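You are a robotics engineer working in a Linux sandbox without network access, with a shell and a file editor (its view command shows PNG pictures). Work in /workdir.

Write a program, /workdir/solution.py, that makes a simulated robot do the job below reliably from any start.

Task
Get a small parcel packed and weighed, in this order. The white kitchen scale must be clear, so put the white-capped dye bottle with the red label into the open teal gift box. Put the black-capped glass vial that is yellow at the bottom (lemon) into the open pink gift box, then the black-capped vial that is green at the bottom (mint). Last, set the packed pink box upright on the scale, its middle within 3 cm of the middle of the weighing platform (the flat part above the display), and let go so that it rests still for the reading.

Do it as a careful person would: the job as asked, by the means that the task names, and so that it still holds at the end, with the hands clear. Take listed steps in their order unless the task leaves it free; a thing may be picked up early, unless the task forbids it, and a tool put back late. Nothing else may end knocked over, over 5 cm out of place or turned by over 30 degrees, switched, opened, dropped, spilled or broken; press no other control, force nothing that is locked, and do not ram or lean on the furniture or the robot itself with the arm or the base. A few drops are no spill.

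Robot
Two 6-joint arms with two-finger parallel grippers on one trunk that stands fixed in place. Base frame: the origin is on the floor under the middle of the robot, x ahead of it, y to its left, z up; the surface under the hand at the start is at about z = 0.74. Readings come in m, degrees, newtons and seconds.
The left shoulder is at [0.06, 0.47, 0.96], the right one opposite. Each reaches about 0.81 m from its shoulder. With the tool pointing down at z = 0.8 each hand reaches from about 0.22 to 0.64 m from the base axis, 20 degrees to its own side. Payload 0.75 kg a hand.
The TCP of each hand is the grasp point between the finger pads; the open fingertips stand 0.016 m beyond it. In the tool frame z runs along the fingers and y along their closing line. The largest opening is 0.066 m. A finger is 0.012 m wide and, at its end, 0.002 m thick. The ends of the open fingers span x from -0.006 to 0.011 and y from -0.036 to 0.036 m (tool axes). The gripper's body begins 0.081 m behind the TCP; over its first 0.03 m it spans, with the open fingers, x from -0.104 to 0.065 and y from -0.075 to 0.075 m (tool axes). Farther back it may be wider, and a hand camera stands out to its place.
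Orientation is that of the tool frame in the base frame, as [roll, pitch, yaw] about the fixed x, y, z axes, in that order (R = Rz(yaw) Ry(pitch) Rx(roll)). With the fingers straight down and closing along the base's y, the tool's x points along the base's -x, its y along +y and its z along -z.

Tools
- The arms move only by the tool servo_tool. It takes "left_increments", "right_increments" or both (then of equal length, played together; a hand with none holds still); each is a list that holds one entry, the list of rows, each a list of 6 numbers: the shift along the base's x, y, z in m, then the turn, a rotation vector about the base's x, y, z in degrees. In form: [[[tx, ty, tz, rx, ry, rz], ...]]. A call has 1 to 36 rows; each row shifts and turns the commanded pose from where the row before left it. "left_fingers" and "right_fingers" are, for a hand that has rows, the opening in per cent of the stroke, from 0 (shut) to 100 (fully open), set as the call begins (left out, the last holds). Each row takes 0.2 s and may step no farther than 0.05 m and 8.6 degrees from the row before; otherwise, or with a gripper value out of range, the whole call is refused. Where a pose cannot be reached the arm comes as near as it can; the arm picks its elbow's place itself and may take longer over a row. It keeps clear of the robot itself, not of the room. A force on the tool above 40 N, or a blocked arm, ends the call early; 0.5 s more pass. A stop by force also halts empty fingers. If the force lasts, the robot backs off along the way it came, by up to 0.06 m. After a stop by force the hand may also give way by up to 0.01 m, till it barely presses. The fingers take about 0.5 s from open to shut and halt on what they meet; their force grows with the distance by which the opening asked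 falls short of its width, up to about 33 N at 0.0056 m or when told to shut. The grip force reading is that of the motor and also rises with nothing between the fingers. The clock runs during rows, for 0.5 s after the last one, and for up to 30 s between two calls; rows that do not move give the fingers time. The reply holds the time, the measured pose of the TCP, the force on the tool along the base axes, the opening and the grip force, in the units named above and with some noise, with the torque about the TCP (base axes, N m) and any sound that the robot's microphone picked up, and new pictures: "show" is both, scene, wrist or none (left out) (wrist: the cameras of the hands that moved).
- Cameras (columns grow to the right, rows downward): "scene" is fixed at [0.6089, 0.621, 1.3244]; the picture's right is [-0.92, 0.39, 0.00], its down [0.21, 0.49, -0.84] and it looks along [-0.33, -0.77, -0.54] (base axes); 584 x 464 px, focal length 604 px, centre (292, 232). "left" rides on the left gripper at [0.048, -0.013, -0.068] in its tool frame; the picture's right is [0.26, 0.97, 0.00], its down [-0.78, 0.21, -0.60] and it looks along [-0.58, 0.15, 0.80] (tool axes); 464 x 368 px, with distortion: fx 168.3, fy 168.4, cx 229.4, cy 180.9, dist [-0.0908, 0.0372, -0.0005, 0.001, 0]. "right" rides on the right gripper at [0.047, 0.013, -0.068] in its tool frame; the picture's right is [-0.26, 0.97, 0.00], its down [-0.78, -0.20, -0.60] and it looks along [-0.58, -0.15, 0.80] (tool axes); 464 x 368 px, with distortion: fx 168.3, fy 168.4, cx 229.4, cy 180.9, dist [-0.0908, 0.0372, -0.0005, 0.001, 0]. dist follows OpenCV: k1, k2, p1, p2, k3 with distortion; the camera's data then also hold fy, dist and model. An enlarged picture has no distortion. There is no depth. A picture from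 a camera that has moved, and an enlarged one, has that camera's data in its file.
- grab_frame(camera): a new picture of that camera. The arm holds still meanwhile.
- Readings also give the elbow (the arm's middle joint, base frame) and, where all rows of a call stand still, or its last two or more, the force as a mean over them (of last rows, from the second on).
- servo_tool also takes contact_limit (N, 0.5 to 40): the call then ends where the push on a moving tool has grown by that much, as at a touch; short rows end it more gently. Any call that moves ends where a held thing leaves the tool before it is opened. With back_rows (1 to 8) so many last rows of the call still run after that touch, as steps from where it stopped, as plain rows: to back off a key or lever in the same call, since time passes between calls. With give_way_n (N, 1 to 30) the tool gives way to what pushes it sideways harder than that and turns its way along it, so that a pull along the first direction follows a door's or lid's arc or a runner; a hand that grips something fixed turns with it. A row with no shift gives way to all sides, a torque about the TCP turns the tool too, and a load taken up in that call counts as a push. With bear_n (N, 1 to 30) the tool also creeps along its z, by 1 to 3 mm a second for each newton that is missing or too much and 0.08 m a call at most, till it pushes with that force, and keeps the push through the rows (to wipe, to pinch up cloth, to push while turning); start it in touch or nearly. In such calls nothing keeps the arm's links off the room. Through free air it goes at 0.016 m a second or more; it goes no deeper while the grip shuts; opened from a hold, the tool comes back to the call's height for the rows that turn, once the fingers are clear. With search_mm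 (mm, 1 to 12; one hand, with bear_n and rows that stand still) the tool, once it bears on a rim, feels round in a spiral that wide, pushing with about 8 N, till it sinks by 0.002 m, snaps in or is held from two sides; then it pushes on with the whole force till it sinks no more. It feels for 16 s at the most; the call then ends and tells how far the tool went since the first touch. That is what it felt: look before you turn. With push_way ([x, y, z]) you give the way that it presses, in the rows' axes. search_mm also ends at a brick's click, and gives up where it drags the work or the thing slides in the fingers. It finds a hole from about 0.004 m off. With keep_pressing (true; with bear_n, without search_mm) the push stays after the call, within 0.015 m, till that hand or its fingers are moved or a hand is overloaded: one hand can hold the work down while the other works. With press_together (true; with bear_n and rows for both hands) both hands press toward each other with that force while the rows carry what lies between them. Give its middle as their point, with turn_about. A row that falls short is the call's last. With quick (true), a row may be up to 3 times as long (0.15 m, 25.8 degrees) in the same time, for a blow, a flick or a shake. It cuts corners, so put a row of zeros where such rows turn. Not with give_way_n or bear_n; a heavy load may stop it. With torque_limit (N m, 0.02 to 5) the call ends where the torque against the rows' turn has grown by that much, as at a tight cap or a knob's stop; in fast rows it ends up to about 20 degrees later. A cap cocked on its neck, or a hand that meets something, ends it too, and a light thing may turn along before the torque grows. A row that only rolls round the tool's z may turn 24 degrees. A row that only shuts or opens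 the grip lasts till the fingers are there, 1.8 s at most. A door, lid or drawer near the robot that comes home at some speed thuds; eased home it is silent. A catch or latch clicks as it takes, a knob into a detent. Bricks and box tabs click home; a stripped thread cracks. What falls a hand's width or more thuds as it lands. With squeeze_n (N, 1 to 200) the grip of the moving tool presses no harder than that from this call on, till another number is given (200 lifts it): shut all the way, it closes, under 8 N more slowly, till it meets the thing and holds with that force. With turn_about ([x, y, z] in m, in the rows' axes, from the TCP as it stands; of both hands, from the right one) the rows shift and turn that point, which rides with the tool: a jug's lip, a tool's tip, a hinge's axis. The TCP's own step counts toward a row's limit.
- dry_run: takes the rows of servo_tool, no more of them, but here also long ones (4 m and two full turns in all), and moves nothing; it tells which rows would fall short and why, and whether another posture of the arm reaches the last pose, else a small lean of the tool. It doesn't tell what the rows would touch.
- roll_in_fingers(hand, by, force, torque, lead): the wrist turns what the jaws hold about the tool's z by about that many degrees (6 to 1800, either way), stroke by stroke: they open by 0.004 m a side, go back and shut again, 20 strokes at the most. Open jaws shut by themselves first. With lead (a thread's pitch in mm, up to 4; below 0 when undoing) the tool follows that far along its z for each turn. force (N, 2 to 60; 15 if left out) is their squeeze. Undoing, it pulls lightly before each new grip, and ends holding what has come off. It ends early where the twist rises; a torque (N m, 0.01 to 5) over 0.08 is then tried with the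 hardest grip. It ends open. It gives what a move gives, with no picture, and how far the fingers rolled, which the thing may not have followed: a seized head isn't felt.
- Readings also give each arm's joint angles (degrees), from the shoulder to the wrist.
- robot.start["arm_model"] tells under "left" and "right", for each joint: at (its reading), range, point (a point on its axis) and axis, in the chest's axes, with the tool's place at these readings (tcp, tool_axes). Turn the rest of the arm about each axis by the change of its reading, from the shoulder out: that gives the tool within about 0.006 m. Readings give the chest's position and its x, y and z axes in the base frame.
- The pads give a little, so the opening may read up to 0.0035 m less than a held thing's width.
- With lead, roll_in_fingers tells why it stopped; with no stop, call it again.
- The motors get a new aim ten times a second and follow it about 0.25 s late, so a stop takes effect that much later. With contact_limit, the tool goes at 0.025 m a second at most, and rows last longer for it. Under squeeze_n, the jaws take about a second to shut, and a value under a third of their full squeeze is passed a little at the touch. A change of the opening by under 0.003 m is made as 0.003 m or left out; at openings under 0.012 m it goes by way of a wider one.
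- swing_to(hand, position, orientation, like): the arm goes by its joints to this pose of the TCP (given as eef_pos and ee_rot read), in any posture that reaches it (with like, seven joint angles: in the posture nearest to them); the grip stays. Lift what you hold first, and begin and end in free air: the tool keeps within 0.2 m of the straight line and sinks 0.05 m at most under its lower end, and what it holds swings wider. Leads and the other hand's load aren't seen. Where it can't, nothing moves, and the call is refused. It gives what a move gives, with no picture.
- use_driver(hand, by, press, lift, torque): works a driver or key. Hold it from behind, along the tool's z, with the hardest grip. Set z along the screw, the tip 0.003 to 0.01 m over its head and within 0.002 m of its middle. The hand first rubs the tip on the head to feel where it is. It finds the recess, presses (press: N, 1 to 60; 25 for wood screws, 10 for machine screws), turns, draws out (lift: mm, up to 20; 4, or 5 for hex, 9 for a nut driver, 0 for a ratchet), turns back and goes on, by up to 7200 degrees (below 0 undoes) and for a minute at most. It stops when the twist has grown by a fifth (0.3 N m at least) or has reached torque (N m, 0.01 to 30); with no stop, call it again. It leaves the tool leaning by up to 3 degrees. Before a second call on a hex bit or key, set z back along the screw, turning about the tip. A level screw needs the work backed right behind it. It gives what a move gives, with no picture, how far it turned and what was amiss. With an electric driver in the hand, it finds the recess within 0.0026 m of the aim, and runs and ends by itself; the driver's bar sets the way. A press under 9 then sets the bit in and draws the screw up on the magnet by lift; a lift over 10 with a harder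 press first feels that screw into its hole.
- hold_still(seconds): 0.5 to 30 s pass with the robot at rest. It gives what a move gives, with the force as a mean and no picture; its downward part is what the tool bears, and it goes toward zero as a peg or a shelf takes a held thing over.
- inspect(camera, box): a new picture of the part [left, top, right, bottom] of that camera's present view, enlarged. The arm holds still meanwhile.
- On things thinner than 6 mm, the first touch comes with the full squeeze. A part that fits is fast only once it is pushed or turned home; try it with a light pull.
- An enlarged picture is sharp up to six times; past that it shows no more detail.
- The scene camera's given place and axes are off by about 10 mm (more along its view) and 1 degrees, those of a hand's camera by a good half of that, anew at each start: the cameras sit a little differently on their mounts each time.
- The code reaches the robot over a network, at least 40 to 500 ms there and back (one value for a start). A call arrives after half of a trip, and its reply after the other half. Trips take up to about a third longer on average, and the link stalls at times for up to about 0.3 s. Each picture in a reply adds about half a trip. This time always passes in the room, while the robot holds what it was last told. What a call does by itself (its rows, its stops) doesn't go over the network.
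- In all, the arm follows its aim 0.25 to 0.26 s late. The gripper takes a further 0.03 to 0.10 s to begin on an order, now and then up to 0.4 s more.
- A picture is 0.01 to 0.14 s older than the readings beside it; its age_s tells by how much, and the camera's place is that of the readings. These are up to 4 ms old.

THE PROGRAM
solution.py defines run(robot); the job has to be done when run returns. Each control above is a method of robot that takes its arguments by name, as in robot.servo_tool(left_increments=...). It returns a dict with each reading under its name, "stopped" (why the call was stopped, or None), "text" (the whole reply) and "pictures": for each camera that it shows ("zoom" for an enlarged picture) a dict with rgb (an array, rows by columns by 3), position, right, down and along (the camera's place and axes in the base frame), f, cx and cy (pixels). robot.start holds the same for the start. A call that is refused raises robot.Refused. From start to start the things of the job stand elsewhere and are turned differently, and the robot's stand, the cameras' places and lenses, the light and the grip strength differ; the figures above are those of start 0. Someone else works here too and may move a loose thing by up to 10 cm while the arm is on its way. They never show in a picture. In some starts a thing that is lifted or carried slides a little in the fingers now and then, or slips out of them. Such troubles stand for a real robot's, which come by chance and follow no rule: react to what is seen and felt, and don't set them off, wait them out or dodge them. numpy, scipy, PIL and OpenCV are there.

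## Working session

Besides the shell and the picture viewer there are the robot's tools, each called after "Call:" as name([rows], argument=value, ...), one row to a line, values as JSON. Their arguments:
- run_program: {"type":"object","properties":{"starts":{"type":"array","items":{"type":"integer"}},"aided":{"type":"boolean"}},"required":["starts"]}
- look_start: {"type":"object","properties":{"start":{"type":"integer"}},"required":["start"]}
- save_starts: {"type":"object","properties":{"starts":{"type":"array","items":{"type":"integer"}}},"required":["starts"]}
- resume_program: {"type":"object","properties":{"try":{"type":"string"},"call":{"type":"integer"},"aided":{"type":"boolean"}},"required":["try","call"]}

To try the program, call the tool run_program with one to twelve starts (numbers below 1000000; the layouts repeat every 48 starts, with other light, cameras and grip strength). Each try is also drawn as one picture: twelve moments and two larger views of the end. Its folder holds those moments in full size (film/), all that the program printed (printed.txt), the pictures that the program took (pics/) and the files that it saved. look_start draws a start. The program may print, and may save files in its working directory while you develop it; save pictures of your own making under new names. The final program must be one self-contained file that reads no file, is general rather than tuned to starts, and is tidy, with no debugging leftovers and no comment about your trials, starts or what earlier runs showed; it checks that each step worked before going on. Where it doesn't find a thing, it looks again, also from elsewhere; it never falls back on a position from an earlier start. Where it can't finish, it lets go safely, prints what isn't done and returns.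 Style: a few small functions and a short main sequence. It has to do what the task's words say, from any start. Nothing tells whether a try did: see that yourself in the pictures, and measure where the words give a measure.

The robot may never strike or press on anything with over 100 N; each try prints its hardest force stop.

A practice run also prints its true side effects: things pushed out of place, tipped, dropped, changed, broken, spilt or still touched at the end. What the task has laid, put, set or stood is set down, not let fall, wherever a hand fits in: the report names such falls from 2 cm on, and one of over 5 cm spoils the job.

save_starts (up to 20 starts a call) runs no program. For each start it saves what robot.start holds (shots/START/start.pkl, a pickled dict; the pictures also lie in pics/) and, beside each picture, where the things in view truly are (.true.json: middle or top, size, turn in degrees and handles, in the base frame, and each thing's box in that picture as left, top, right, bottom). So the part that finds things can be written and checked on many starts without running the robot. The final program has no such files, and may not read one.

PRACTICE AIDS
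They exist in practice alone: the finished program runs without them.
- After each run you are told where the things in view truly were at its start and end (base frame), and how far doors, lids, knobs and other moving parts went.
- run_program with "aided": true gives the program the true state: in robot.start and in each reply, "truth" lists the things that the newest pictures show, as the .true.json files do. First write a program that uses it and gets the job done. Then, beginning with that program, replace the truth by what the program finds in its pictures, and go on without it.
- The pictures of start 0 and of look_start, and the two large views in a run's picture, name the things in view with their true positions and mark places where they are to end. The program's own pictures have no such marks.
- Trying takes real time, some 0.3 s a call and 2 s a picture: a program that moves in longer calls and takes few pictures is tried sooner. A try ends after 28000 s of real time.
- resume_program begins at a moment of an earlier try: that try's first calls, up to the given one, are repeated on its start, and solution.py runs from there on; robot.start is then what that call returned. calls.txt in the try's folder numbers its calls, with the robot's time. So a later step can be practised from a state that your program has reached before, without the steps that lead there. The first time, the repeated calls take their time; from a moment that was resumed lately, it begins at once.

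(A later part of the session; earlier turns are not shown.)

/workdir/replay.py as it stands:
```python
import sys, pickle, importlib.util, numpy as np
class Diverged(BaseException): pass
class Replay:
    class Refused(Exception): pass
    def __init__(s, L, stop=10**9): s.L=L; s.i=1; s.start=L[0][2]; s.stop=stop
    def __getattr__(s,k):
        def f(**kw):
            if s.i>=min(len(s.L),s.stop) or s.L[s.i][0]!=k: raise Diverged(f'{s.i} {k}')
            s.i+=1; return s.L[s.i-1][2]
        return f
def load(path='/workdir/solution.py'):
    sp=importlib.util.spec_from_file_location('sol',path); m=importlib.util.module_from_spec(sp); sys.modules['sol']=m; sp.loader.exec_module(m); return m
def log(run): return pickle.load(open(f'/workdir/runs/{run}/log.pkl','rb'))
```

Call:
run_program(starts=[100,101,102,103,104,105,106,107,108,109,110,111])

```text
start 100: the program ran to its end; ended at 201 s after 151 calls; force stops 0; side effects: none; picture: runs/023_start100/film.png
truly, at the start (base frame, m): red dye bottle middle [0.358, 0.15, 0.792], turned -90.0 degrees; gift box middle [0.573, 0.248, 0.788], turned 65.0 degrees; lemon scent vial middle [0.48, 0.02, 0.768], turned -90.0 degrees; gift box middle [0.353, -0.114, 0.788], turned 32.0 degrees; mint scent vial middle [0.42, -0.23, 0.768], turned -90.0 degrees; kitchen scale pan top [0.358, 0.15, 0.758], turned -90.0 degrees; red dye lid middle [0.358, 0.15, 0.833], turned to -0.0 degrees (shut 0.0, open 165.0); bottle cap middle [0.358, 0.15, 0.823], turned -90.0 degrees; kitchen scale middle [0.34, 0.15, 0.749], turned -90.0 degrees; vial cap middle [0.42, -0.23, 0.793], turned -90.0 degrees; kitchen scale tare button middle [0.254, 0.095, 0.759], slid to -0.0 (shut 0.0, open 0.002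); vial cap middle [0.48, 0.02, 0.793], turned -90.0 degrees; spare cup middle [0.53, -0.26, 0.763], turned -90.0 degrees
truly, at the end (base frame, m): red dye bottle middle [0.553, 0.26, 0.778], turned -70.0 degrees; gift box middle [0.573, 0.248, 0.788], turned 65.0 degrees; lemon scent vial middle [0.376, 0.149, 0.79], turned -117.0 degrees; gift box middle [0.365, 0.143, 0.806], turned 3.0 degrees; mint scent vial middle [0.348, 0.141, 0.79], turned -123.0 degrees; kitchen scale pan top [0.358, 0.15, 0.758], turned -90.0 degrees; vial cap middle [0.348, 0.141, 0.815], turned -123.0 degrees; vial cap middle [0.376, 0.149, 0.815], turned -117.0 degrees; kitchen scale middle [0.34, 0.15, 0.749], turned -90.0 degrees; kitchen scale tare button middle [0.254, 0.095, 0.759], slid to -0.0 (shut 0.0, open 0.002); measuring jug middle [0.515, -0.525, 0.812], turned -90.0 degrees; spare cup middle [0.515, -0.36, 0.763], turned -90.0 degrees; red dye lid middle [0.553, 0.26, 0.819], turned to -0.0 degrees (shut 0.0, open 165.0); bottle cap middle [0.553, 0.26, 0.809], turned -70.0 degrees; spare cup middle [0.53, -0.26, 0.763], turned -90.0 degrees
truly, parts that move: red dye lid turns from 0 (shut) to 165 (open) degrees: -0 at the start, -0 to 0.2 on the way, -0 at the end; kitchen scale tare button slides from 0 (shut) to 2 (open) mm: -0 at the start, -0 to -0 on the way, -0 at the end; mould lid turns from 0 (shut) to 172 (open) degrees: -0 at the start, -0 to -0 on the way, -0 at the end
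The parcel is packed and stands on the scale.

start 101: the program ran to its end; ended at 182 s after 144 calls; force stops 0; side effects: none; picture: runs/023_start101/film.png
truly, at the start (base frame, m): red dye bottle middle [0.358, 0.15, 0.792], turned -90.0 degrees; gift box middle [0.573, 0.238, 0.788], turned 72.0 degrees; lemon scent vial middle [0.48, 0.02, 0.768], turned -90.0 degrees; gift box middle [0.364, -0.092, 0.788], turned 48.0 degrees; mint scent vial middle [0.42, -0.23, 0.768], turned -90.0 degrees; kitchen scale pan top [0.358, 0.15, 0.758], turned -90.0 degrees; vial cap middle [0.42, -0.23, 0.793], turned -90.0 degrees; red dye lid middle [0.358, 0.15, 0.833], turned to -0.0 degrees (shut 0.0, open 165.0); bottle cap middle [0.358, 0.15, 0.823], turned -90.0 degrees; vial cap middle [0.48, 0.02, 0.793], turned -90.0 degrees; spare cup middle [0.53, -0.26, 0.763], turned -90.0 degrees; kitchen scale middle [0.34, 0.15, 0.749], turned -90.0 degrees; kitchen scale tare button middle [0.254, 0.095, 0.759], slid to -0.0 (shut 0.0, open 0.002); stir stick middle [0.59, -0.14, 0.741], turned 70.0 degrees; spare cup middle [0.515, -0.36, 0.763], turned -90.0 degrees
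truly, at the end (base frame, m): red dye bottle middle [0.559, 0.242, 0.778], turned -61.0 degrees; gift box middle [0.573, 0.238, 0.788], turned 72.0 degrees; lemon scent vial middle [0.371, 0.141, 0.79], turned -108.0 degrees; gift box middle [0.361, 0.141, 0.806], turned 8.0 degrees; mint scent vial middle [0.338, 0.137, 0.79], turned -130.0 degrees; kitchen scale pan top [0.358, 0.15, 0.758], turned -90.0 degrees; vial cap middle [0.338, 0.137, 0.815], turned -130.0 degrees; vial cap middle [0.371, 0.141, 0.815], turned -108.0 degrees; kitchen scale middle [0.34, 0.15, 0.749], turned -90.0 degrees; measuring jug middle [0.515, -0.525, 0.812], turned -90.0 degrees; spare cup middle [0.515, -0.36, 0.763], turned -90.0 degrees; red dye lid middle [0.559, 0.242, 0.819], turned to -0.0 degrees (shut 0.0, open 165.0); bottle cap middle [0.559, 0.242, 0.809], turned -61.0 degrees; spare cup middle [0.53, -0.26, 0.763], turned -90.0 degrees
truly, parts that move: red dye lid turns from 0 (shut) to 165 (open) degrees: -0 at the start, -0 to -0 on the way, -0 at the end; kitchen scale tare button slides from 0 (shut) to 2 (open) mm: -0 at the start, -0 to -0 on the way, -0 at the end; mould lid turns from 0 (shut) to 172 (open) degrees: -0 at the start, -0 to -0 on the way, -0 at the end
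The parcel is packed and stands on the scale.

start 102: the program ran to its end; ended at 206 s after 143 calls; force stops 0; side effects: none; picture: runs/023_start102/film.png
truly, at the start (base frame, m): red dye bottle middle [0.408, 0.2, 0.792], turned -90.0 degrees; gift box middle [0.609, 0.218, 0.788], turned 0.0 degrees; lemon scent vial middle [0.53, 0.07, 0.768], turned -90.0 degrees; gift box middle [0.386, 0.005, 0.788], turned -149.0 degrees; mint scent vial middle [0.47, -0.18, 0.768], turned -90.0 degrees; kitchen scale pan top [0.408, 0.2, 0.758], turned -90.0 degrees; red dye lid middle [0.408, 0.2, 0.833], turned to -0.0 degrees (shut 0.0, open 165.0); bottle cap middle [0.408, 0.2, 0.823], turned -90.0 degrees; kitchen scale tare button middle [0.304, 0.145, 0.759], slid to -0.0 (shut 0.0, open 0.002); kitchen scale middle [0.39, 0.2, 0.749], turned -90.0 degrees; vial cap middle [0.47, -0.18, 0.793], turned -90.0 degrees; vial cap middle [0.53, 0.07, 0.793], turned -90.0 degrees
truly, at the end (base frame, m): red dye bottle middle [0.596, 0.215, 0.778], turned -32.0 degrees; gift box middle [0.609, 0.218, 0.788], turned 0.0 degrees; lemon scent vial middle [0.435, 0.199, 0.79], turned -53.0 degrees; gift box middle [0.405, 0.199, 0.806], turned -90.0 degrees; mint scent vial middle [0.396, 0.215, 0.79], turned -15.0 degrees; vial cap middle [0.396, 0.215, 0.815], turned -15.0 degrees; vial cap middle [0.435, 0.199, 0.815], turned -53.0 degrees; kitchen scale tare button middle [0.304, 0.145, 0.759], slid to -0.0 (shut 0.0, open 0.002); kitchen scale middle [0.39, 0.2, 0.749], turned -90.0 degrees; measuring jug middle [0.565, -0.475, 0.812], turned -90.0 degrees
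truly, parts that move: red dye lid turns from 0 (shut) to 165 (open) degrees: -0 at the start, -0 to 0.7 on the way, -0 at the end; kitchen scale tare button slides from 0 (shut) to 2 (open) mm: -0 at the start, -0 to -0 on the way, -0 at the end; mould lid turns from 0 (shut) to 172 (open) degrees: -0 at the start, -0 to -0 on the way, -0 at the end
The parcel is packed and stands on the scale.

start 103: the program ran to its end; ended at 200 s after 139 calls; force stops 0; side effects: none; picture: runs/023_start103/film.png
truly, at the start (base frame, m): red dye bottle middle [0.308, 0.15, 0.792], turned -90.0 degrees; gift box middle [0.493, 0.174, 0.788], turned 3.0 degrees; lemon scent vial middle [0.43, 0.02, 0.768], turned -90.0 degrees; gift box middle [0.281, -0.133, 0.788], turned 95.0 degrees; mint scent vial middle [0.37, -0.23, 0.768], turned -90.0 degrees; kitchen scale pan top [0.308, 0.15, 0.758], turned -90.0 degrees; red dye lid middle [0.308, 0.15, 0.833], turned to -0.0 degrees (shut 0.0, open 165.0); bottle cap middle [0.308, 0.15, 0.823], turned -90.0 degrees; vial cap middle [0.37, -0.23, 0.793], turned -90.0 degrees; vial cap middle [0.43, 0.02, 0.793], turned -90.0 degrees; kitchen scale middle [0.29, 0.15, 0.749], turned -90.0 degrees; kitchen scale tare button middle [0.204, 0.095, 0.759], slid to -0.0 (shut 0.0, open 0.002); spare cup middle [0.48, -0.26, 0.763], turned -90.0 degrees; stir stick middle [0.54, -0.14, 0.741], turned 70.0 degrees; spare cup middle [0.465, -0.36, 0.763], turned -90.0 degrees; mould lid middle [0.682, -0.061, 0.774], turned to -0.0 degrees (shut 0.0, open 172.0)
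truly, at the end (base frame, m): red dye bottle middle [0.47, 0.172, 0.778], turned -51.0 degrees; gift box middle [0.493, 0.174, 0.788], turned 3.0 degrees; lemon scent vial middle [0.317, 0.189, 0.79], turned -35.0 degrees; gift box middle [0.314, 0.153, 0.806], turned -176.0 degrees; mint scent vial middle [0.317, 0.148, 0.79], turned -81.0 degrees; vial cap middle [0.317, 0.189, 0.815], turned -35.0 degrees; vial cap middle [0.317, 0.148, 0.815], turned -81.0 degrees; measuring jug middle [0.465, -0.525, 0.812], turned -90.0 degrees; spare cup middle [0.465, -0.36, 0.763], turned -90.0 degrees; kitchen scale middle [0.29, 0.15, 0.749], turned -90.0 degrees; spare cup middle [0.48, -0.26, 0.763], turned -90.0 degrees; kitchen scale tare button middle [0.204, 0.095, 0.759], slid to -0.0 (shut 0.0, open 0.002); red dye lid middle [0.469, 0.172, 0.819], turned to -0.0 degrees (shut 0.0, open 165.0); bottle cap middle [0.47, 0.172, 0.809], turned -51.0 degrees
truly, parts that move: red dye lid turns from 0 (shut) to 165 (open) degrees: -0 at the start, -0 to 0.1 on the way, -0 at the end; kitchen scale tare button slides from 0 (shut) to 2 (open) mm: -0 at the start, -0 to -0 on the way, -0 at the end; mould lid turns from 0 (shut) to 172 (open) degrees: -0 at the start, -0 to -0 on the way, -0 at the end
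The parcel is packed and stands on the scale.

start 104: the program ran to its end; ended at 220 s after 162 calls; force stops 0; side effects: none; picture: runs/023_start104/film.png
truly, at the start (base frame, m): red dye bottle middle [0.308, 0.15, 0.792], turned -90.0 degrees; gift box middle [0.519, 0.247, 0.788], turned -38.0 degrees; lemon scent vial middle [0.43, 0.02, 0.768], turned -90.0 degrees; gift box middle [0.309, -0.076, 0.788], turned 113.0 degrees; mint scent vial middle [0.37, -0.23, 0.768], turned -90.0 degrees; kitchen scale pan top [0.308, 0.15, 0.758], turned -90.0 degrees; red dye lid middle [0.308, 0.15, 0.833], turned to -0.0 degrees (shut 0.0, open 165.0); bottle cap middle [0.308, 0.15, 0.823], turned -90.0 degrees; kitchen scale middle [0.29, 0.15, 0.749], turned -90.0 degrees; vial cap middle [0.43, 0.02, 0.793], turned -90.0 degrees; kitchen scale tare button middle [0.204, 0.095, 0.759], slid to -0.0 (shut 0.0, open 0.002); vial cap middle [0.37, -0.23, 0.793], turned -90.0 degrees; spare cup middle [0.48, -0.26, 0.763], turned -90.0 degrees; stir stick middle [0.54, -0.14, 0.741], turned 70.0 degrees
truly, at the end (base frame, m): red dye bottle middle [0.505, 0.254, 0.778], turned -80.0 degrees; gift box middle [0.519, 0.247, 0.788], turned -38.0 degrees; lemon scent vial middle [0.308, 0.158, 0.772], turned 174.0 degrees; gift box middle [0.307, 0.149, 0.806], turned 93.0 degrees; mint scent vial middle [0.342, 0.149, 0.79], turned -105.0 degrees; kitchen scale pan top [0.308, 0.15, 0.758], turned -90.0 degrees; vial cap middle [0.342, 0.149, 0.815], turned -105.0 degrees; measuring jug middle [0.465, -0.525, 0.812], turned -90.0 degrees; kitchen scale middle [0.29, 0.15, 0.749], turned -90.0 degrees; vial cap middle [0.306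, 0.133, 0.771], turned 174.0 degrees; spare cup middle [0.465, -0.36, 0.763], turned -90.0 degrees; red dye lid middle [0.505, 0.254, 0.819], turned to -0.0 degrees (shut 0.0, open 165.0); bottle cap middle [0.505, 0.254, 0.809], turned -80.0 degrees; kitchen scale tare button middle [0.204, 0.095, 0.759], slid to -0.0 (shut 0.0, open 0.002); spare cup middle [0.48, -0.26, 0.763], turned -90.0 degrees
truly, parts that move: red dye lid turns from 0 (shut) to 165 (open) degrees: -0 at the start, -0 to 0.1 on the way, -0 at the end; kitchen scale tare button slides from 0 (shut) to 2 (open) mm: -0 at the start, -0 to -0 on the way, -0 at the end; mould lid turns from 0 (shut) to 172 (open) degrees: -0 at the start, -0 to -0 on the way, -0 at the end
Trying again: the lemon vial has slipped out
The parcel is packed and stands on the scale.

start 105: the program ran to its end; ended at 189 s after 141 calls; force stops 0; side effects: none; picture: runs/023_start105/film.png
truly, at the start (base frame, m): red dye bottle middle [0.358, 0.15, 0.792], turned -90.0 degrees; gift box middle [0.636, 0.146, 0.788], turned 1.0 degrees; lemon scent vial middle [0.48, 0.02, 0.768], turned -90.0 degrees; gift box middle [0.344, -0.058, 0.788], turned 141.0 degrees; mint scent vial middle [0.42, -0.23, 0.768], turned -90.0 degrees; kitchen scale pan top [0.358, 0.15, 0.758], turned -90.0 degrees; red dye lid middle [0.358, 0.15, 0.833], turned to -0.0 degrees (shut 0.0, open 165.0); bottle cap middle [0.358, 0.15, 0.823], turned -90.0 degrees; vial cap middle [0.42, -0.23, 0.793], turned -90.0 degrees; vial cap middle [0.48, 0.02, 0.793], turned -90.0 degrees; kitchen scale tare button middle [0.254, 0.095, 0.759], slid to -0.0 (shut 0.0, open 0.002); kitchen scale middle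 [0.34, 0.15, 0.749], turned -90.0 degrees; spare cup middle [0.53, -0.26, 0.763], turned -90.0 degrees; stir stick middle [0.59, -0.14, 0.741], turned 70.0 degrees; spare cup middle [0.515, -0.36, 0.763], turned -90.0 degrees
truly, at the end (base frame, m): red dye bottle middle [0.622, 0.155, 0.778], turned -90.0 degrees; gift box middle [0.636, 0.146, 0.788], turned 1.0 degrees; lemon scent vial middle [0.352, 0.144, 0.79], turned -62.0 degrees; gift box middle [0.357, 0.149, 0.806], turned 169.0 degrees; mint scent vial middle [0.363, 0.18, 0.79], turned -24.0 degrees; kitchen scale pan top [0.358, 0.15, 0.758], turned -90.0 degrees; vial cap middle [0.363, 0.18, 0.815], turned -24.0 degrees; vial cap middle [0.352, 0.144, 0.815], turned -62.0 degrees; kitchen scale middle [0.34, 0.15, 0.749], turned -90.0 degrees; kitchen scale tare button middle [0.254, 0.095, 0.759], slid to -0.0 (shut 0.0, open 0.002); measuring jug middle [0.515, -0.525, 0.812], turned -90.0 degrees; spare cup middle [0.515, -0.36, 0.763], turned -90.0 degrees; spare cup middle [0.53, -0.26, 0.763], turned -90.0 degrees
truly, parts that move: red dye lid turns from 0 (shut) to 165 (open) degrees: -0 at the start, -0 to 0.5 on the way, -0 at the end; kitchen scale tare button slides from 0 (shut) to 2 (open) mm: -0 at the start, -0 to -0 on the way, -0 at the end; mould lid turns from 0 (shut) to 172 (open) degrees: -0 at the start, -0 to -0 on the way, -0 at the end
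The parcel is packed and stands on the scale.

start 106: the program ran to its end; ended at 197 s after 150 calls; force stops 0; side effects: none; picture: runs/023_start106/film.png
truly, at the start (base frame, m): red dye bottle middle [0.358, 0.15, 0.792], turned -90.0 degrees; gift box middle [0.681, 0.149, 0.788], turned 173.0 degrees; lemon scent vial middle [0.48, 0.02, 0.768], turned -90.0 degrees; gift box middle [0.371, -0.052, 0.788], turned 96.0 degrees; mint scent vial middle [0.42, -0.23, 0.768], turned -90.0 degrees; kitchen scale pan top [0.358, 0.15, 0.758], turned -90.0 degrees; red dye lid middle [0.358, 0.15, 0.833], turned to -0.0 degrees (shut 0.0, open 165.0); bottle cap middle [0.358, 0.15, 0.823], turned -90.0 degrees; kitchen scale middle [0.34, 0.15, 0.749], turned -90.0 degrees; vial cap middle [0.42, -0.23, 0.793], turned -90.0 degrees; vial cap middle [0.48, 0.02, 0.793], turned -90.0 degrees; kitchen scale tare button middle [0.254, 0.095, 0.759], slid to -0.0 (shut 0.0, open 0.002); spare cup middle [0.53, -0.26, 0.763], turned -90.0 degrees; stir stick middle [0.59, -0.14, 0.741], turned 70.0 degrees; spare cup middle [0.515, -0.36, 0.763], turned -90.0 degrees
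truly, at the end (base frame, m): red dye bottle middle [0.691, 0.145, 0.778], turned -111.0 degrees; gift box middle [0.681, 0.149, 0.788], turned 173.0 degrees; lemon scent vial middle [0.356, 0.159, 0.79], turned -178.0 degrees; gift box middle [0.36, 0.149, 0.806], turned 98.0 degrees; mint scent vial middle [0.367, 0.119, 0.79], turned -28.0 degrees; kitchen scale pan top [0.358, 0.15, 0.758], turned -90.0 degrees; vial cap middle [0.356, 0.159, 0.815], turned -178.0 degrees; vial cap middle [0.367, 0.119, 0.815], turned -28.0 degrees; kitchen scale middle [0.34, 0.15, 0.749], turned -90.0 degrees; kitchen scale tare button middle [0.254, 0.095, 0.759], slid to -0.0 (shut 0.0, open 0.002); measuring jug middle [0.515, -0.525, 0.812], turned -90.0 degrees; spare cup middle [0.515, -0.36, 0.763], turned -90.0 degrees; spare cup middle [0.53, -0.26, 0.763], turned -90.0 degrees
truly, parts that move: red dye lid turns from 0 (shut) to 165 (open) degrees: -0 at the start, -0 to -0 on the way, 0 at the end; kitchen scale tare button slides from 0 (shut) to 2 (open) mm: -0 at the start, -0 to -0 on the way, -0 at the end; mould lid turns from 0 (shut) to 172 (open) degrees: -0 at the start, -0 to -0 on the way, -0 at the end
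The parcel is packed and stands on the scale.

start 107: the program ran to its end; ended at 254 s after 184 calls; force stops 0; side effects: none; picture: runs/023_start107/film.png
truly, at the start (base frame, m): red dye bottle middle [0.408, 0.1, 0.792], turned -90.0 degrees; gift box middle [0.626, 0.156, 0.788], turned 57.0 degrees; lemon scent vial middle [0.53, -0.03, 0.768], turned -90.0 degrees; gift box middle [0.371, -0.11, 0.788], turned -71.0 degrees; mint scent vial middle [0.47, -0.28, 0.768], turned -90.0 degrees; kitchen scale pan top [0.408, 0.1, 0.758], turned -90.0 degrees; red dye lid middle [0.408, 0.1, 0.833], turned to -0.0 degrees (shut 0.0, open 165.0); bottle cap middle [0.408, 0.1, 0.823], turned -90.0 degrees; kitchen scale tare button middle [0.304, 0.045, 0.759], slid to -0.0 (shut 0.0, open 0.002); kitchen scale middle [0.39, 0.1, 0.749], turned -90.0 degrees; vial cap middle [0.53, -0.03, 0.793], turned -90.0 degrees; vial cap middle [0.47, -0.28, 0.793], turned -90.0 degrees
truly, at the end (base frame, m): red dye bottle middle [0.61, 0.16, 0.778], turned -49.0 degrees; gift box middle [0.626, 0.156, 0.788], turned 56.0 degrees; lemon scent vial middle [0.409, 0.128, 0.79], turned -73.0 degrees; gift box middle [0.408, 0.098, 0.806], turned -2.0 degrees; mint scent vial middle [0.407, 0.084, 0.79], turned -26.0 degrees; kitchen scale pan top [0.408, 0.1, 0.758], turned -90.0 degrees; vial cap middle [0.409, 0.128, 0.815], turned -73.0 degrees; vial cap middle [0.407, 0.084, 0.815], turned -26.0 degrees; kitchen scale middle [0.39, 0.1, 0.749], turned -90.0 degrees
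truly, parts that move: red dye lid turns from 0 (shut) to 165 (open) degrees: -0 at the start, -0 to -0 on the way, -0 at the end; kitchen scale tare button slides from 0 (shut) to 2 (open) mm: -0 at the start, -0 to -0 on the way, -0 at the end; mould lid turns from 0 (shut) to 172 (open) degrees: -0 at the start, -0 to -0 on the way, -0 at the end
The parcel is packed and stands on the scale.

start 108: the program ran to its end; ended at 186 s after 139 calls; force stops 0; side effects: none; picture: runs/023_start108/film.png
truly, at the start (base frame, m): red dye bottle middle [0.358, 0.2, 0.792], turned -90.0 degrees; gift box middle [0.637, 0.189, 0.788], turned -83.0 degrees; lemon scent vial middle [0.48, 0.07, 0.768], turned -90.0 degrees; gift box middle [0.331, -0.041, 0.788], turned 137.0 degrees; mint scent vial middle [0.42, -0.18, 0.768], turned -90.0 degrees; kitchen scale pan top [0.358, 0.2, 0.758], turned -90.0 degrees; red dye lid middle [0.358, 0.2, 0.833], turned to -0.0 degrees (shut 0.0, open 165.0); bottle cap middle [0.358, 0.2, 0.823], turned -90.0 degrees; vial cap middle [0.42, -0.18, 0.793], turned -90.0 degrees; kitchen scale middle [0.34, 0.2, 0.749], turned -90.0 degrees; kitchen scale tare button middle [0.254, 0.145, 0.759], slid to -0.0 (shut 0.0, open 0.002); vial cap middle [0.48, 0.07, 0.793], turned -90.0 degrees; spare cup middle [0.53, -0.21, 0.763], turned -90.0 degrees; spare cup middle [0.515, -0.31, 0.763], turned -90.0 degrees; stir stick middle [0.59, -0.09, 0.741], turned 70.0 degrees
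truly, at the end (base frame, m): red dye bottle middle [0.633, 0.19, 0.778], turned -99.0 degrees; gift box middle [0.637, 0.189, 0.788], turned -83.0 degrees; lemon scent vial middle [0.351, 0.196, 0.79], turned -48.0 degrees; gift box middle [0.353, 0.196, 0.806], turned 177.0 degrees; mint scent vial middle [0.363, 0.227, 0.79], turned -30.0 degrees; kitchen scale pan top [0.358, 0.2, 0.758], turned -90.0 degrees; vial cap middle [0.363, 0.227, 0.815], turned -30.0 degrees; vial cap middle [0.351, 0.196, 0.815], turned -48.0 degrees; kitchen scale middle [0.34, 0.2, 0.749], turned -90.0 degrees; kitchen scale tare button middle [0.254, 0.145, 0.759], slid to -0.0 (shut 0.0, open 0.002); measuring jug middle [0.515, -0.475, 0.812], turned -90.0 degrees; spare cup middle [0.515, -0.31, 0.763], turned -90.0 degrees
truly, parts that move: red dye lid turns from 0 (shut) to 165 (open) degrees: -0 at the start, -0 to 0.1 on the way, 0 at the end; kitchen scale tare button slides from 0 (shut) to 2 (open) mm: -0 at the start, -0 to -0 on the way, -0 at the end; mould lid turns from 0 (shut) to 172 (open) degrees: -0 at the start, -0 to -0 on the way, -0 at the end
The parcel is packed and stands on the scale.

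start 109: the program ran to its end; ended at 223 s after 140 calls; force stops 0; side effects: none; picture: runs/023_start109/film.png
truly, at the start (base frame, m): red dye bottle middle [0.358, 0.15, 0.792], turned -90.0 degrees; gift box middle [0.546, 0.195, 0.788], turned -107.0 degrees; lemon scent vial middle [0.48, 0.02, 0.768], turned -90.0 degrees; gift box middle [0.311, -0.058, 0.788], turned 134.0 degrees; mint scent vial middle [0.42, -0.23, 0.768], turned -90.0 degrees; kitchen scale pan top [0.358, 0.15, 0.758], turned -90.0 degrees; red dye lid middle [0.358, 0.15, 0.833], turned to -0.0 degrees (shut 0.0, open 165.0); bottle cap middle [0.358, 0.15, 0.823], turned -90.0 degrees; vial cap middle [0.42, -0.23, 0.793], turned -90.0 degrees; vial cap middle [0.48, 0.02, 0.793], turned -90.0 degrees; kitchen scale middle [0.34, 0.15, 0.749], turned -90.0 degrees; kitchen scale tare button middle [0.254, 0.095, 0.759], slid to -0.0 (shut 0.0, open 0.002); spare cup middle [0.53, -0.26, 0.763], turned -90.0 degrees; stir stick middle [0.59, -0.14, 0.741], turned 70.0 degrees; spare cup middle [0.515, -0.36, 0.763], turned -90.0 degrees
truly, at the end (base frame, m): red dye bottle middle [0.528, 0.198, 0.778], turned -61.0 degrees; gift box middle [0.546, 0.195, 0.788], turned -107.0 degrees; lemon scent vial middle [0.351, 0.143, 0.79], turned -50.0 degrees; gift box middle [0.357, 0.15, 0.806], turned 173.0 degrees; mint scent vial middle [0.359, 0.182, 0.79], turned -22.0 degrees; kitchen scale pan top [0.358, 0.15, 0.758], turned -90.0 degrees; vial cap middle [0.359, 0.182, 0.815], turned -22.0 degrees; vial cap middle [0.351, 0.143, 0.815], turned -50.0 degrees; kitchen scale middle [0.34, 0.15, 0.749], turned -90.0 degrees; kitchen scale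 tare button middle [0.254, 0.095, 0.759], slid to -0.0 (shut 0.0, open 0.002); measuring jug middle [0.515, -0.525, 0.812], turned -90.0 degrees; spare cup middle [0.515, -0.36, 0.763], turned -90.0 degrees; red dye lid middle [0.528, 0.198, 0.819], turned to -0.0 degrees (shut 0.0, open 165.0); bottle cap middle [0.528, 0.198, 0.809], turned -61.0 degrees; spare cup middle [0.53, -0.26, 0.763], turned -90.0 degrees
truly, parts that move: red dye lid turns from 0 (shut) to 165 (open) degrees: -0 at the start, -0 to -0 on the way, -0 at the end; kitchen scale tare button slides from 0 (shut) to 2 (open) mm: -0 at the start, -0 to -0 on the way, -0 at the end; mould lid turns from 0 (shut) to 172 (open) degrees: -0 at the start, -0 to -0 on the way, -0 at the end
The parcel is packed and stands on the scale.

start 110: the program ran to its end; ended at 179 s after 134 calls; force stops 0; side effects: none; picture: runs/023_start110/film.png
truly, at the start (base frame, m): red dye bottle middle [0.358, 0.15, 0.792], turned -90.0 degrees; gift box middle [0.56, 0.241, 0.788], turned 128.0 degrees; lemon scent vial middle [0.48, 0.02, 0.768], turned -90.0 degrees; gift box middle [0.312, -0.077, 0.788], turned 8.0 degrees; mint scent vial middle [0.42, -0.23, 0.768], turned -90.0 degrees; kitchen scale pan top [0.358, 0.15, 0.758], turned -90.0 degrees; red dye lid middle [0.358, 0.15, 0.833], turned to -0.0 degrees (shut 0.0, open 165.0); vial cap middle [0.42, -0.23, 0.793], turned -90.0 degrees; bottle cap middle [0.358, 0.15, 0.823], turned -90.0 degrees; vial cap middle [0.48, 0.02, 0.793], turned -90.0 degrees; kitchen scale middle [0.34, 0.15, 0.749], turned -90.0 degrees; kitchen scale tare button middle [0.254, 0.095, 0.759], slid to -0.0 (shut 0.0, open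 0.002); spare cup middle [0.53, -0.26, 0.763], turned -90.0 degrees; stir stick middle [0.59, -0.14, 0.741], turned 70.0 degrees; spare cup middle [0.515, -0.36, 0.763], turned -90.0 degrees
truly, at the end (base frame, m): red dye bottle middle [0.545, 0.257, 0.778], turned -96.0 degrees; gift box middle [0.56, 0.241, 0.788], turned 128.0 degrees; lemon scent vial middle [0.354, 0.153, 0.79], turned -120.0 degrees; gift box middle [0.364, 0.147, 0.806], turned 7.0 degrees; mint scent vial middle [0.368, 0.117, 0.79], turned -31.0 degrees; kitchen scale pan top [0.358, 0.15, 0.758], turned -90.0 degrees; vial cap middle [0.354, 0.153, 0.815], turned -120.0 degrees; vial cap middle [0.368, 0.117, 0.815], turned -31.0 degrees; kitchen scale middle [0.34, 0.15, 0.749], turned -90.0 degrees; measuring jug middle [0.515, -0.525, 0.812], turned -90.0 degrees; kitchen scale tare button middle [0.254, 0.095, 0.759], slid to -0.0 (shut 0.0, open 0.002); spare cup middle [0.515, -0.36, 0.763], turned -90.0 degrees; red dye lid middle [0.544, 0.257, 0.819], turned to -0.0 degrees (shut 0.0, open 165.0); bottle cap middle [0.545, 0.257, 0.809], turned -96.0 degrees; spare cup middle [0.53, -0.26, 0.763], turned -90.0 degrees
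truly, parts that move: red dye lid turns from 0 (shut) to 165 (open) degrees: -0 at the start, -0 to 0.1 on the way, -0 at the end; kitchen scale tare button slides from 0 (shut) to 2 (open) mm: -0 at the start, -0 to -0 on the way, -0 at the end; mould lid turns from 0 (shut) to 172 (open) degrees: -0 at the start, -0 to -0 on the way, -0 at the end
The parcel is packed and stands on the scale.

start 111: the program ran to its end; ended at 167 s after 142 calls; force stops 0; side effects: none; picture: runs/023_start111/film.png
truly, at the start (base frame, m): red dye bottle middle [0.408, 0.15, 0.792], turned -90.0 degrees; gift box middle [0.61, 0.274, 0.788], turned 60.0 degrees; lemon scent vial middle [0.53, 0.02, 0.768], turned -90.0 degrees; gift box middle [0.382, -0.048, 0.788], turned 122.0 degrees; mint scent vial middle [0.47, -0.23, 0.768], turned -90.0 degrees; kitchen scale pan top [0.408, 0.15, 0.758], turned -90.0 degrees; vial cap middle [0.47, -0.23, 0.793], turned -90.0 degrees; red dye lid middle [0.408, 0.15, 0.833], turned to -0.0 degrees (shut 0.0, open 165.0); bottle cap middle [0.408, 0.15, 0.823], turned -90.0 degrees; vial cap middle [0.53, 0.02, 0.793], turned -90.0 degrees; kitchen scale tare button middle [0.304, 0.095, 0.759], slid to -0.0 (shut 0.0, open 0.002); kitchen scale middle [0.39, 0.15, 0.749], turned -90.0 degrees; spare cup middle [0.58, -0.26, 0.763], turned -90.0 degrees; stir stick middle [0.64, -0.14, 0.741], turned 70.0 degrees; spare cup middle [0.565, -0.36, 0.763], turned -90.0 degrees
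truly, at the end (base frame, m): gift box middle [0.61, 0.274, 0.788], turned 60.0 degrees; lemon scent vial middle [0.413, 0.17, 0.79], turned -47.0 degrees; gift box middle [0.413, 0.156, 0.806], turned 173.0 degrees; mint scent vial middle [0.409, 0.131, 0.79], turned -29.0 degrees; kitchen scale pan top [0.408, 0.15, 0.758], turned -90.0 degrees; vial cap middle [0.413, 0.17, 0.815], turned -47.0 degrees; vial cap middle [0.409, 0.131, 0.815], turned -29.0 degrees; kitchen scale middle [0.39, 0.15, 0.749], turned -90.0 degrees; kitchen scale tare button middle [0.304, 0.095, 0.759], slid to -0.0 (shut 0.0, open 0.002); measuring jug middle [0.565, -0.525, 0.812], turned -90.0 degrees; spare cup middle [0.565, -0.36, 0.763], turned -90.0 degrees
truly, parts that move: red dye lid turns from 0 (shut) to 165 (open) degrees: -0 at the start, -0 to -0 on the way, -0 at the end; kitchen scale tare button slides from 0 (shut) to 2 (open) mm: -0 at the start, -0 to -0 on the way, -0 at the end; mould lid turns from 0 (shut) to 172 (open) degrees: -0 at the start, -0 to -0 on the way, -0 at the end
The parcel is packed and stands on the scale.
```

```bash
cd /workdir && python3 t29.py runs/023_* 2>&1 | tail -15; python3 t39.py 'runs/023_*' 2>&1 | tail -20; grep -v ' fit ' runs/023_start107/dev.txt | awk -F'[][]' '$2<=95' | cut -c1-150
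```

```text
Traceback (most recent call last):
  File "/workdir/t29.py", line 4, in <module>
    L=log(run); T=open(f'runs/{run}/dev.txt').read().split('\n')
  File "/workdir/replay.py", line 13, in log
    def log(run): return pickle.load(open(f'/workdir/runs/{run}/log.pkl','rb'))
                                     ~~~~^^^^^^^^^^^^^^^^^^^^^^^^^^^^^^^^^^^^^
FileNotFoundError: [Errno 2] No such file or directory: '/workdir/runs/runs/023_start100/log.pkl'
    return _quantile_unchecked(
        a, q, axis, out, overwrite_input, method, keepdims, weights)
    return _ureduce(a,
                    func=_quantile_ureduce_func,
    ...<5 lines>...
                    overwrite_input=overwrite_input,
                    method=method)
    r = func(a, **kwargs)
    result = _quantile(arr,
                       quantiles=q,
    ...<2 lines>...
                       out=out,
                       weights=wgt)
    slices_having_nans = np.isnan(arr[-1, ...])
                                  ~~~^^^^^^^^^
IndexError: index -1 is out of bounds for axis 0 with size 0
[2]   mv l [-129.2  269.2  -57.1] 1d  -> [ 201.3  401.3 1007.3] F [10. -8.  4.] gap 0.066 t3 
[3]   mv r [ -66.5 -285.9  -88.8] 1d  -> [ 201.  -398.6 1005.1] F [8. 6. 5.] gap 0.066 t6 
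[4]  search pink box 0.3 [0.88, 0.58, 0.39, 0.35] 0.6s
[4] SPOT scene pink box m0.90 s1.00 [ 0.387 -0.108  0.74 ] 
[4]  search teal box 0.3 [0.61, 0.39, 0.35, 0.28] 0.6s
[4] SPOT scene teal box None
[4]  search scale 0.3 [0.52, 0.41, 0.4, 0.38] 1.0s
[4] SPOT scene scale None
[4]  search dye bottle 0.3 [0.57, 0.36, 0.34, 0.33] 0.5s
[5] SPOT scene dye bottle m0.93 s1.00 [0.417 0.099 0.743] 
[5]  search lemon vial 0.3 [0.75, 0.74, 0.57, 0.48] 0.4s
[7] SPOT scene lemon vial m1.00 s1.00 [ 0.544 -0.029  0.738] 
[7]  search mint vial 0.3 [0.75, 0.48, 0.45, 0.44] 0.4s
[8] SPOT scene mint vial m1.00 s1.00 [ 0.485 -0.279  0.737] 
[9]   mv r [129.  238.6 -25.1] 32d  -> [ 326.1 -165.5  975.3] F [ -8. -10.  -2.] gap 0.066 t15 
[10] SPOT right pink box m0.86 s0.90 [ 0.375 -0.11   0.74 ] 
[10]  search teal box 0.3 [0.49, 0.47, 0.39, 0.38] 0.6s
[10] SPOT right teal box m0.82 s0.50 [0.66  0.137 0.74 ] 
[10]  search scale 0.3 [0.6, 0.54, 0.45, 0.44] 1.1s
[10] SPOT right scale m0.92 s0.59 [0.409 0.098 0.743] 
[10] LEAN right [-0.9  0.2  0. ] 0.3 mount [-2.   3.9  8.5]
[11]   mv r [-126.1 -234.5   24.4] 32d  -> [ 204.9 -396.  1006.8] F [8. 6. 3.] gap 0.066 t20 
[12]   mv l [ 128.7 -241.3  -27.3] 32d  -> [324.8 162.8 977. ] F [-9. 12. -2.] gap 0.066 t22 
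[13] SPOT left pink box m0.98 s0.41 [ 0.383 -0.118  0.743] 
[13] SPOT left scale m0.96 s0.99 [0.386 0.097 0.742] 
[13] LEAN left [ 1.5 -0.2  0. ] -2.3 mount [3.9 0.8 1.1]
[13] SPOT left pink box m0.98 s0.40 [ 0.387 -0.113  0.741] 
[13] SPOT left teal box m0.93 s0.59 [0.629 0.173 0.736] 
[13] SPOT left scale m0.96 s0.99 [0.391 0.1   0.741] 
[13] PLAN dye bottle left head-12 tilt24 1.3s
[14]   mv l [ 38.7 -58.2 -34.7] 21d  -> [364.5 107.1 938.6] F [-9. 14. -1.] gap 0.066 t26 
[15]   mv l [0. 0. 0.] 0d 78.78787878787878 -> [365.8 105.8 939.3] F [-8. 15. -2.] gap 0.052 t27 
[16] SPOT left pink box m0.77 s0.53 [ 0.384 -0.115  0.743] 
[16] SPOT left scale m1.00 s0.46 [0.387 0.096 0.738] 
[17] SPOT left dye bottle m0.90 s1.00 [0.405 0.098 0.758] 
[17] PLAN dye bottle left head-72 tilt24 1.2s
[18]   mv l [38.9 -5.3  3. ] 59d  -> [402.6  98.4 943.2] F [-13.  13.  -3.] gap 0.052 t32 
[19]   mv l [  2.1   2.1 -40.7] 2d  -> [406.   99.5 907.9] F [ 2. -2.  6.] gap 0.052 t33 
[20] SPOT left pink box m0.85 s0.57 [ 0.386 -0.115  0.744] 
[20] SPOT left teal box m0.85 s0.54 [0.624 0.17  0.737] 
[20] SPOT left scale m0.95 s0.59 [0.389 0.096 0.74 ] 
[20] SPOT left dye bottle m0.75 s1.00 [0.407 0.099 0.76 ] 
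[21]   mv l [  1.1   0.5 -38.4] 0d  -> [407.7  99.  869.8] F [-0. -1.  6.] gap 0.052 t35 
[22] SPOT left pink box m0.73 s0.53 [ 0.388 -0.113  0.744] 
[22] SPOT left teal box m0.75 s0.48 [0.623 0.172 0.738] 
[22] SPOT left scale m0.87 s0.62 [0.39  0.097 0.74 ] 
[22] SPOT left dye bottle m0.85 s1.00 [0.409 0.1   0.759] 
[23]   mv l [  0.3   1.8 -30.6] 0d  -> [408.8 100.6 839.5] F [ 4. -2.  6.] gap 0.052 t37 
[24]   mv l [0. 0. 0.] 0d 0.0 -> [409.  101.  838.3] F [ 6. -5.  7.] gap 0.0238 t38 
[24] GRIP dye bottle 0.0238 [ 3.6 -1.   9. ]
[24] PLACE dye bottle 0.22 [0.615 0.176 0.819] head-32
[25]   mv l [  0.   0. 132.] 0d  -> [406.1 103.3 944.7] F [ -1.   1. -11.] gap 0.0238 t41 
[26]   mv l [162.4 100.9  -2.4] 40d  -> [567.5 200.9 961.7] F [-19.  10.  -5.] gap 0.0236 t44 
[27] SPOT left teal box m0.79 s0.74 [0.629 0.156 0.74 ] 
[27] PLACE dye bottle 0.39 [0.614 0.164 0.821] head-32
[28]   mv l [ 46.3 -36.7 -19.4] 2d  -> [617.  167.9 941.5] F [-26.  14.  -5.] gap 0.0236 t46 
[29] SPOT left teal box m0.96 s0.38 [0.627 0.154 0.739] 
[29] PLACE dye bottle 0.30 [0.612 0.162 0.82 ] head-32
[30]   mv l [  -4.9   -5.8 -104.5] 3d  -> [611.2 160.5 841.9] F [ 5. -2.  5.] gap 0.0236 t48 
[31]   mv l [ 0.9  1.6 -6.9] 1d  -> [608.  161.9 830.2] F [-23.  12.   2.] gap 0.0236 t49 
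[32]   mv l [ 0.  0. -3.] 0d  -> [608.1 162.  828.7] F [-13.   7.   3.] gap 0.0236 t50 
[33]   mv l [ 0.  0. -3.] 0d  -> [608.5 161.9 825.9] F [-11.   6.   3.] gap 0.0235 t51 
[34]   mv l [ 0.  0. -3.] 0d  -> [608.9 162.1 823.4] F [-4.  3.  5.] gap 0.0235 t52 
[35]   mv l [ 0.  0. -3.] 0d  -> [609.9 161.8 823.2] F [-11.   6.   6.] gap 0.0235 t53 
[35] TOUCH dye bottle [-2.2 -0.3  1.2]
[36]   mv l [0. 0. 0.] 0d 78.78787878787878 -> [610.6 161.4 821.7] F [-2.  1.  5.] gap 0.0526 t54 
[37]   mv l [  0.    0.  148.6] 3d  -> [612.5 163.1 939.2] F [ -3.   2. -10.] gap 0.0526 t56 
[38]   mv l [-47.1  27.4   3.1] 1d  -> [568.5 186.3 951.7] F [ 21. -12.   2.] gap 0.0526 t57 
[39] SPOT left teal box m0.79 s0.97 [0.628 0.156 0.739] 
[40] SPOT left dye bottle m0.97 s0.90 [0.608 0.16  0.745] 
[40] PLAN lemon vial right head48 tilt24 1.8s
[41]   mv l [-368.5  213.7   50.6] 41d  -> [ 198.9  398.7 1027.8] F [10. -4.  5.] gap 0.0526 t64 
[42]   mv l [  1.1   1.3 -25.5] 3d  -> [ 199.1  401.9 1006.2] F [-1. -1.  7.] gap 0.0526 t64 
[43]   mv r [297.3 314.5 -67.1] 53d  -> [499.5 -86.9 930.4] F [-15. -13.  -2.] gap 0.066 t68 
[44]   mv r [0. 0. 0.] 0d 66.66666666666666 -> [498.9 -85.3 930.8] F [-12. -10.  -1.] gap 0.044 t69 
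[45] SPOT right scale m1.00 s0.41 [0.403 0.107 0.744] 
[46] SPOT right lemon vial m0.96 s1.00 [ 0.537 -0.029  0.735] 
[46] PLAN lemon vial right head60 tilt24 1.2s
[47]   mv r [37.6 56.2  8.9] 15d  -> [536.3 -28.7 940.3] F [-18. -16.  -2.] gap 0.044 t73 
[48]   mv r [  0.2  -0.4 -78.2] 9d  -> [536.6 -27.7 861.6] F [-21. -19.  -1.] gap 0.044 t74 
[49] SPOT right teal box m0.75 s0.60 [0.64  0.151 0.739] 
[49] SPOT right lemon vial m0.99 s1.00 [ 0.532 -0.027  0.737] 
[50]   mv r [ -4.4   0.2 -32.4] 0d  -> [534.7 -30.6 833.3] F [4. 3. 5.] gap 0.044 t76 
[51]   mv r [-2.5  3.1 -6.1] 0d  -> [530.5 -28.2 822.5] F [-12. -11.   3.] gap 0.044 t77 
[52] SPOT right teal box m0.73 s0.62 [0.641 0.151 0.739] 
[52] SPOT right lemon vial m0.94 s1.00 [ 0.534 -0.028  0.737] 
[53]   mv r [  3.   -0.2 -23.3] 1d  -> [533.4 -26.8 804.3] F [5. 4. 3.] gap 0.044 t78 
[54]   mv r [ 0.1 -1.6 -7.1] 1d  -> [531.1 -26.9 795.8] F [-2. -1.  4.] gap 0.044 t79 
[55]   mv r [0. 0. 0.] 0d 0.0 -> [531.5 -27.1 795.5] F [6. 6. 6.] gap 0.0187 t80 
[55] GRIP lemon vial 0.0187 [ 2.5 -2.4  6.4]
[55] PLACE lemon vial 0.59 [ 0.391 -0.121  0.806] head20
[56]   mv r [  0.    0.  172.2] 9d  -> [532.7 -24.  933.1] F [ 0.  1. -9.] gap 0.0187 t83 
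[57]   mv r [-198.2 -117.7    6.6] 40d  -> [ 339.5 -143.5  966.7] F [ 9. 13. -1.] gap 0.0187 t86 
[58]   mv r [ -5.    1.8 -27. ] 3d  -> [ 331.5 -142.4  951.9] F [1. 3. 6.] gap 0.0187 t87 
[59] SPOT right pink box m0.84 s0.72 [ 0.374 -0.109  0.741] 
[59] PLACE lemon vial 0.42 [ 0.365 -0.078  0.803] head-260
[60]   mv r [ 33.9  64.4 -12.2] 80d  -> [362.8 -79.  933.8] F [-12. -10.  -2.] gap 0.018 t93 
[61] SPOT right pink box m0.86 s0.43 [ 0.368 -0.112  0.739] 
[61] PLACE lemon vial 0.50 [ 0.399 -0.104  0.802] head10
[62]   mv r [ 35.8 -25.3   5.9] 90d  -> [ 398.9 -105.8  939.5] F [ -8. -13.  -3.] gap 0.018 t100 
[63] SPOT right pink box m0.98 s0.43 [ 0.372 -0.105  0.739] 
[63] PLACE lemon vial 0.43 [ 0.403 -0.097  0.802] head10
[64]   mv r [   3.9    9.  -123. ] 2d  -> [403.6 -93.  823.2] F [2. 3. 6.] gap 0.018 t103 
[65]   mv r [-0.8 -3.8 -8.7] 1d  -> [402.  -97.1 814.4] F [2. 4. 5.] gap 0.018 t104 
[66]   mv r [ 0.  0. -3.] 0d  -> [401.8 -97.1 810.3] F [1. 4. 5.] gap 0.018 t105 
[67]   mv r [ 0.  0. -3.] 0d  -> [402.2 -97.1 807. ] F [2. 2. 5.] gap 0.018 t106 
[68]   mv r [ 0.  0. -3.] 0d  -> [401.7 -98.1 804. ] F [2. 3. 6.] gap 0.018 t107 
[69]   mv r [ 0.  0. -3.] 0d  -> [401.5 -98.2 801.3] F [0. 1. 6.] gap 0.018 t108 
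[70]   mv r [ 0.  0. -3.] 0d  -> [402.5 -97.7 801.3] F [-2. -2. 10.] gap 0.018 t109 
[70] TOUCH lemon vial [-0.3 -0.9 -0.2]
[71]   mv r [0. 0. 0.] 0d 66.66666666666666 -> [402.9 -98.8 797.6] F [2. 1. 6.] gap 0.044 t110 
[72]   mv r [  0.    0.  170.1] 0d  -> [401.  -99.3 945.8] F [ 0.  0. -9.] gap 0.044 t112 
[73]   mv r [-59.8  -8.9  -6.1] 3d  -> [ 345.6 -106.5  946.5] F [10. 14.  0.] gap 0.044 t113 
[74] SPOT right pink box m0.88 s0.71 [ 0.373 -0.108  0.739] 
[75] SPOT right lemon vial m0.96 s1.00 [ 0.406 -0.099  0.739] 
[75] PLAN mint vial right head24 tilt0 1.0s
[76]   mv r [ 142.3 -176.4   -6.8] 29d  -> [ 481.9 -283.1  951.5] F [-16.  -6.  -4.] gap 0.044 t117 
[77]   mv r [0. 0. 0.] 0d 66.66666666666666 -> [ 482.3 -283.3  951.5] F [-15.  -6.  -3.] gap 0.044 t118 
[78] SPOT right pink box m0.87 s0.45 [ 0.386 -0.107  0.741] 
[79] SPOT right mint vial m0.94 s1.00 [ 0.472 -0.282  0.738] 
[79] PLAN mint vial right head24 tilt0 1.1s
[80]   mv r [ -7.4   3.4 -87.5] 2d  -> [ 476.2 -280.3  868.4] F [3. 1. 6.] gap 0.044 t121 
[81] SPOT right mint vial m1.00 s1.00 [ 0.472 -0.281  0.738] 
[82]   mv r [ -1.6   0.6 -39.6] 1d  -> [ 474.7 -279.7  830.1] F [3. 0. 6.] gap 0.044 t123 
[83]   mv r [-0.1 -0.  -3.3] 0d  -> [ 474.4 -279.7  824.4] F [-1. -0.  5.] gap 0.044 t124 
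[84] SPOT right mint vial m1.00 s1.00 [ 0.472 -0.281  0.736] 
[85]   mv r [  0.5   0.9 -26.7] 0d  -> [ 475.9 -279.4  800.8] F [2. 1. 5.] gap 0.044 t125 
[86]   mv r [-1.   0.6 -5.1] 0d  -> [ 475.2 -278.   794.4] F [1. 1. 4.] gap 0.044 t126 
[87]   mv r [0. 0. 0.] 0d 0.0 -> [ 475.1 -277.8  794. ] F [5. 2. 7.] gap 0.0192 t127 
[87] GRIP mint vial 0.0192 [ 3.6 -0.8  6.3]
[87] PLACE mint vial 0.07 [ 0.374 -0.11   0.803] head14
[88]   mv r [  0.    0.  173.7] 0d  -> [ 473.6 -280.   945.8] F [  1.   0. -10.] gap 0.0188 t130 
[89]   mv r [-99.1 169.   -6.1] 10d  -> [ 374.3 -110.4  957.9] F [-12. -14.  -5.] gap 0.0188 t133 
[90] SPOT right pink box m1.00 s0.77 [ 0.374 -0.111  0.74 ] 
[90] SPOT right lemon vial m0.97 s0.29 [ 0.405 -0.105  0.741] 
[90] PLACE mint vial 0.04 [ 0.362 -0.114  0.801] head14
[91]   mv r [-12.3  -3.5 -18.2] 3d  -> [ 364.  -112.1  941.3] F [2. 4. 5.] gap 0.0188 t134 
[92] SPOT right pink box m0.99 s0.68 [ 0.373 -0.112  0.74 ] 
[92] PLACE mint vial 0.04 [ 0.362 -0.115  0.802] head14
[93]   mv r [  -2.2   -3.1 -124.6] 1d  -> [ 362.8 -114.8  818.8] F [2. 3. 5.] gap 0.0188 t137 
[94]   mv r [ 0.  0. -3.] 0d  -> [ 363.  -114.8  815.4] F [3. 3. 6.] gap 0.0188 t138 
[95]   mv r [ 0.  0. -3.] 0d  -> [ 362.9 -115.   813.5] F [1. 3. 6.] gap 0.0188 t139 
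```

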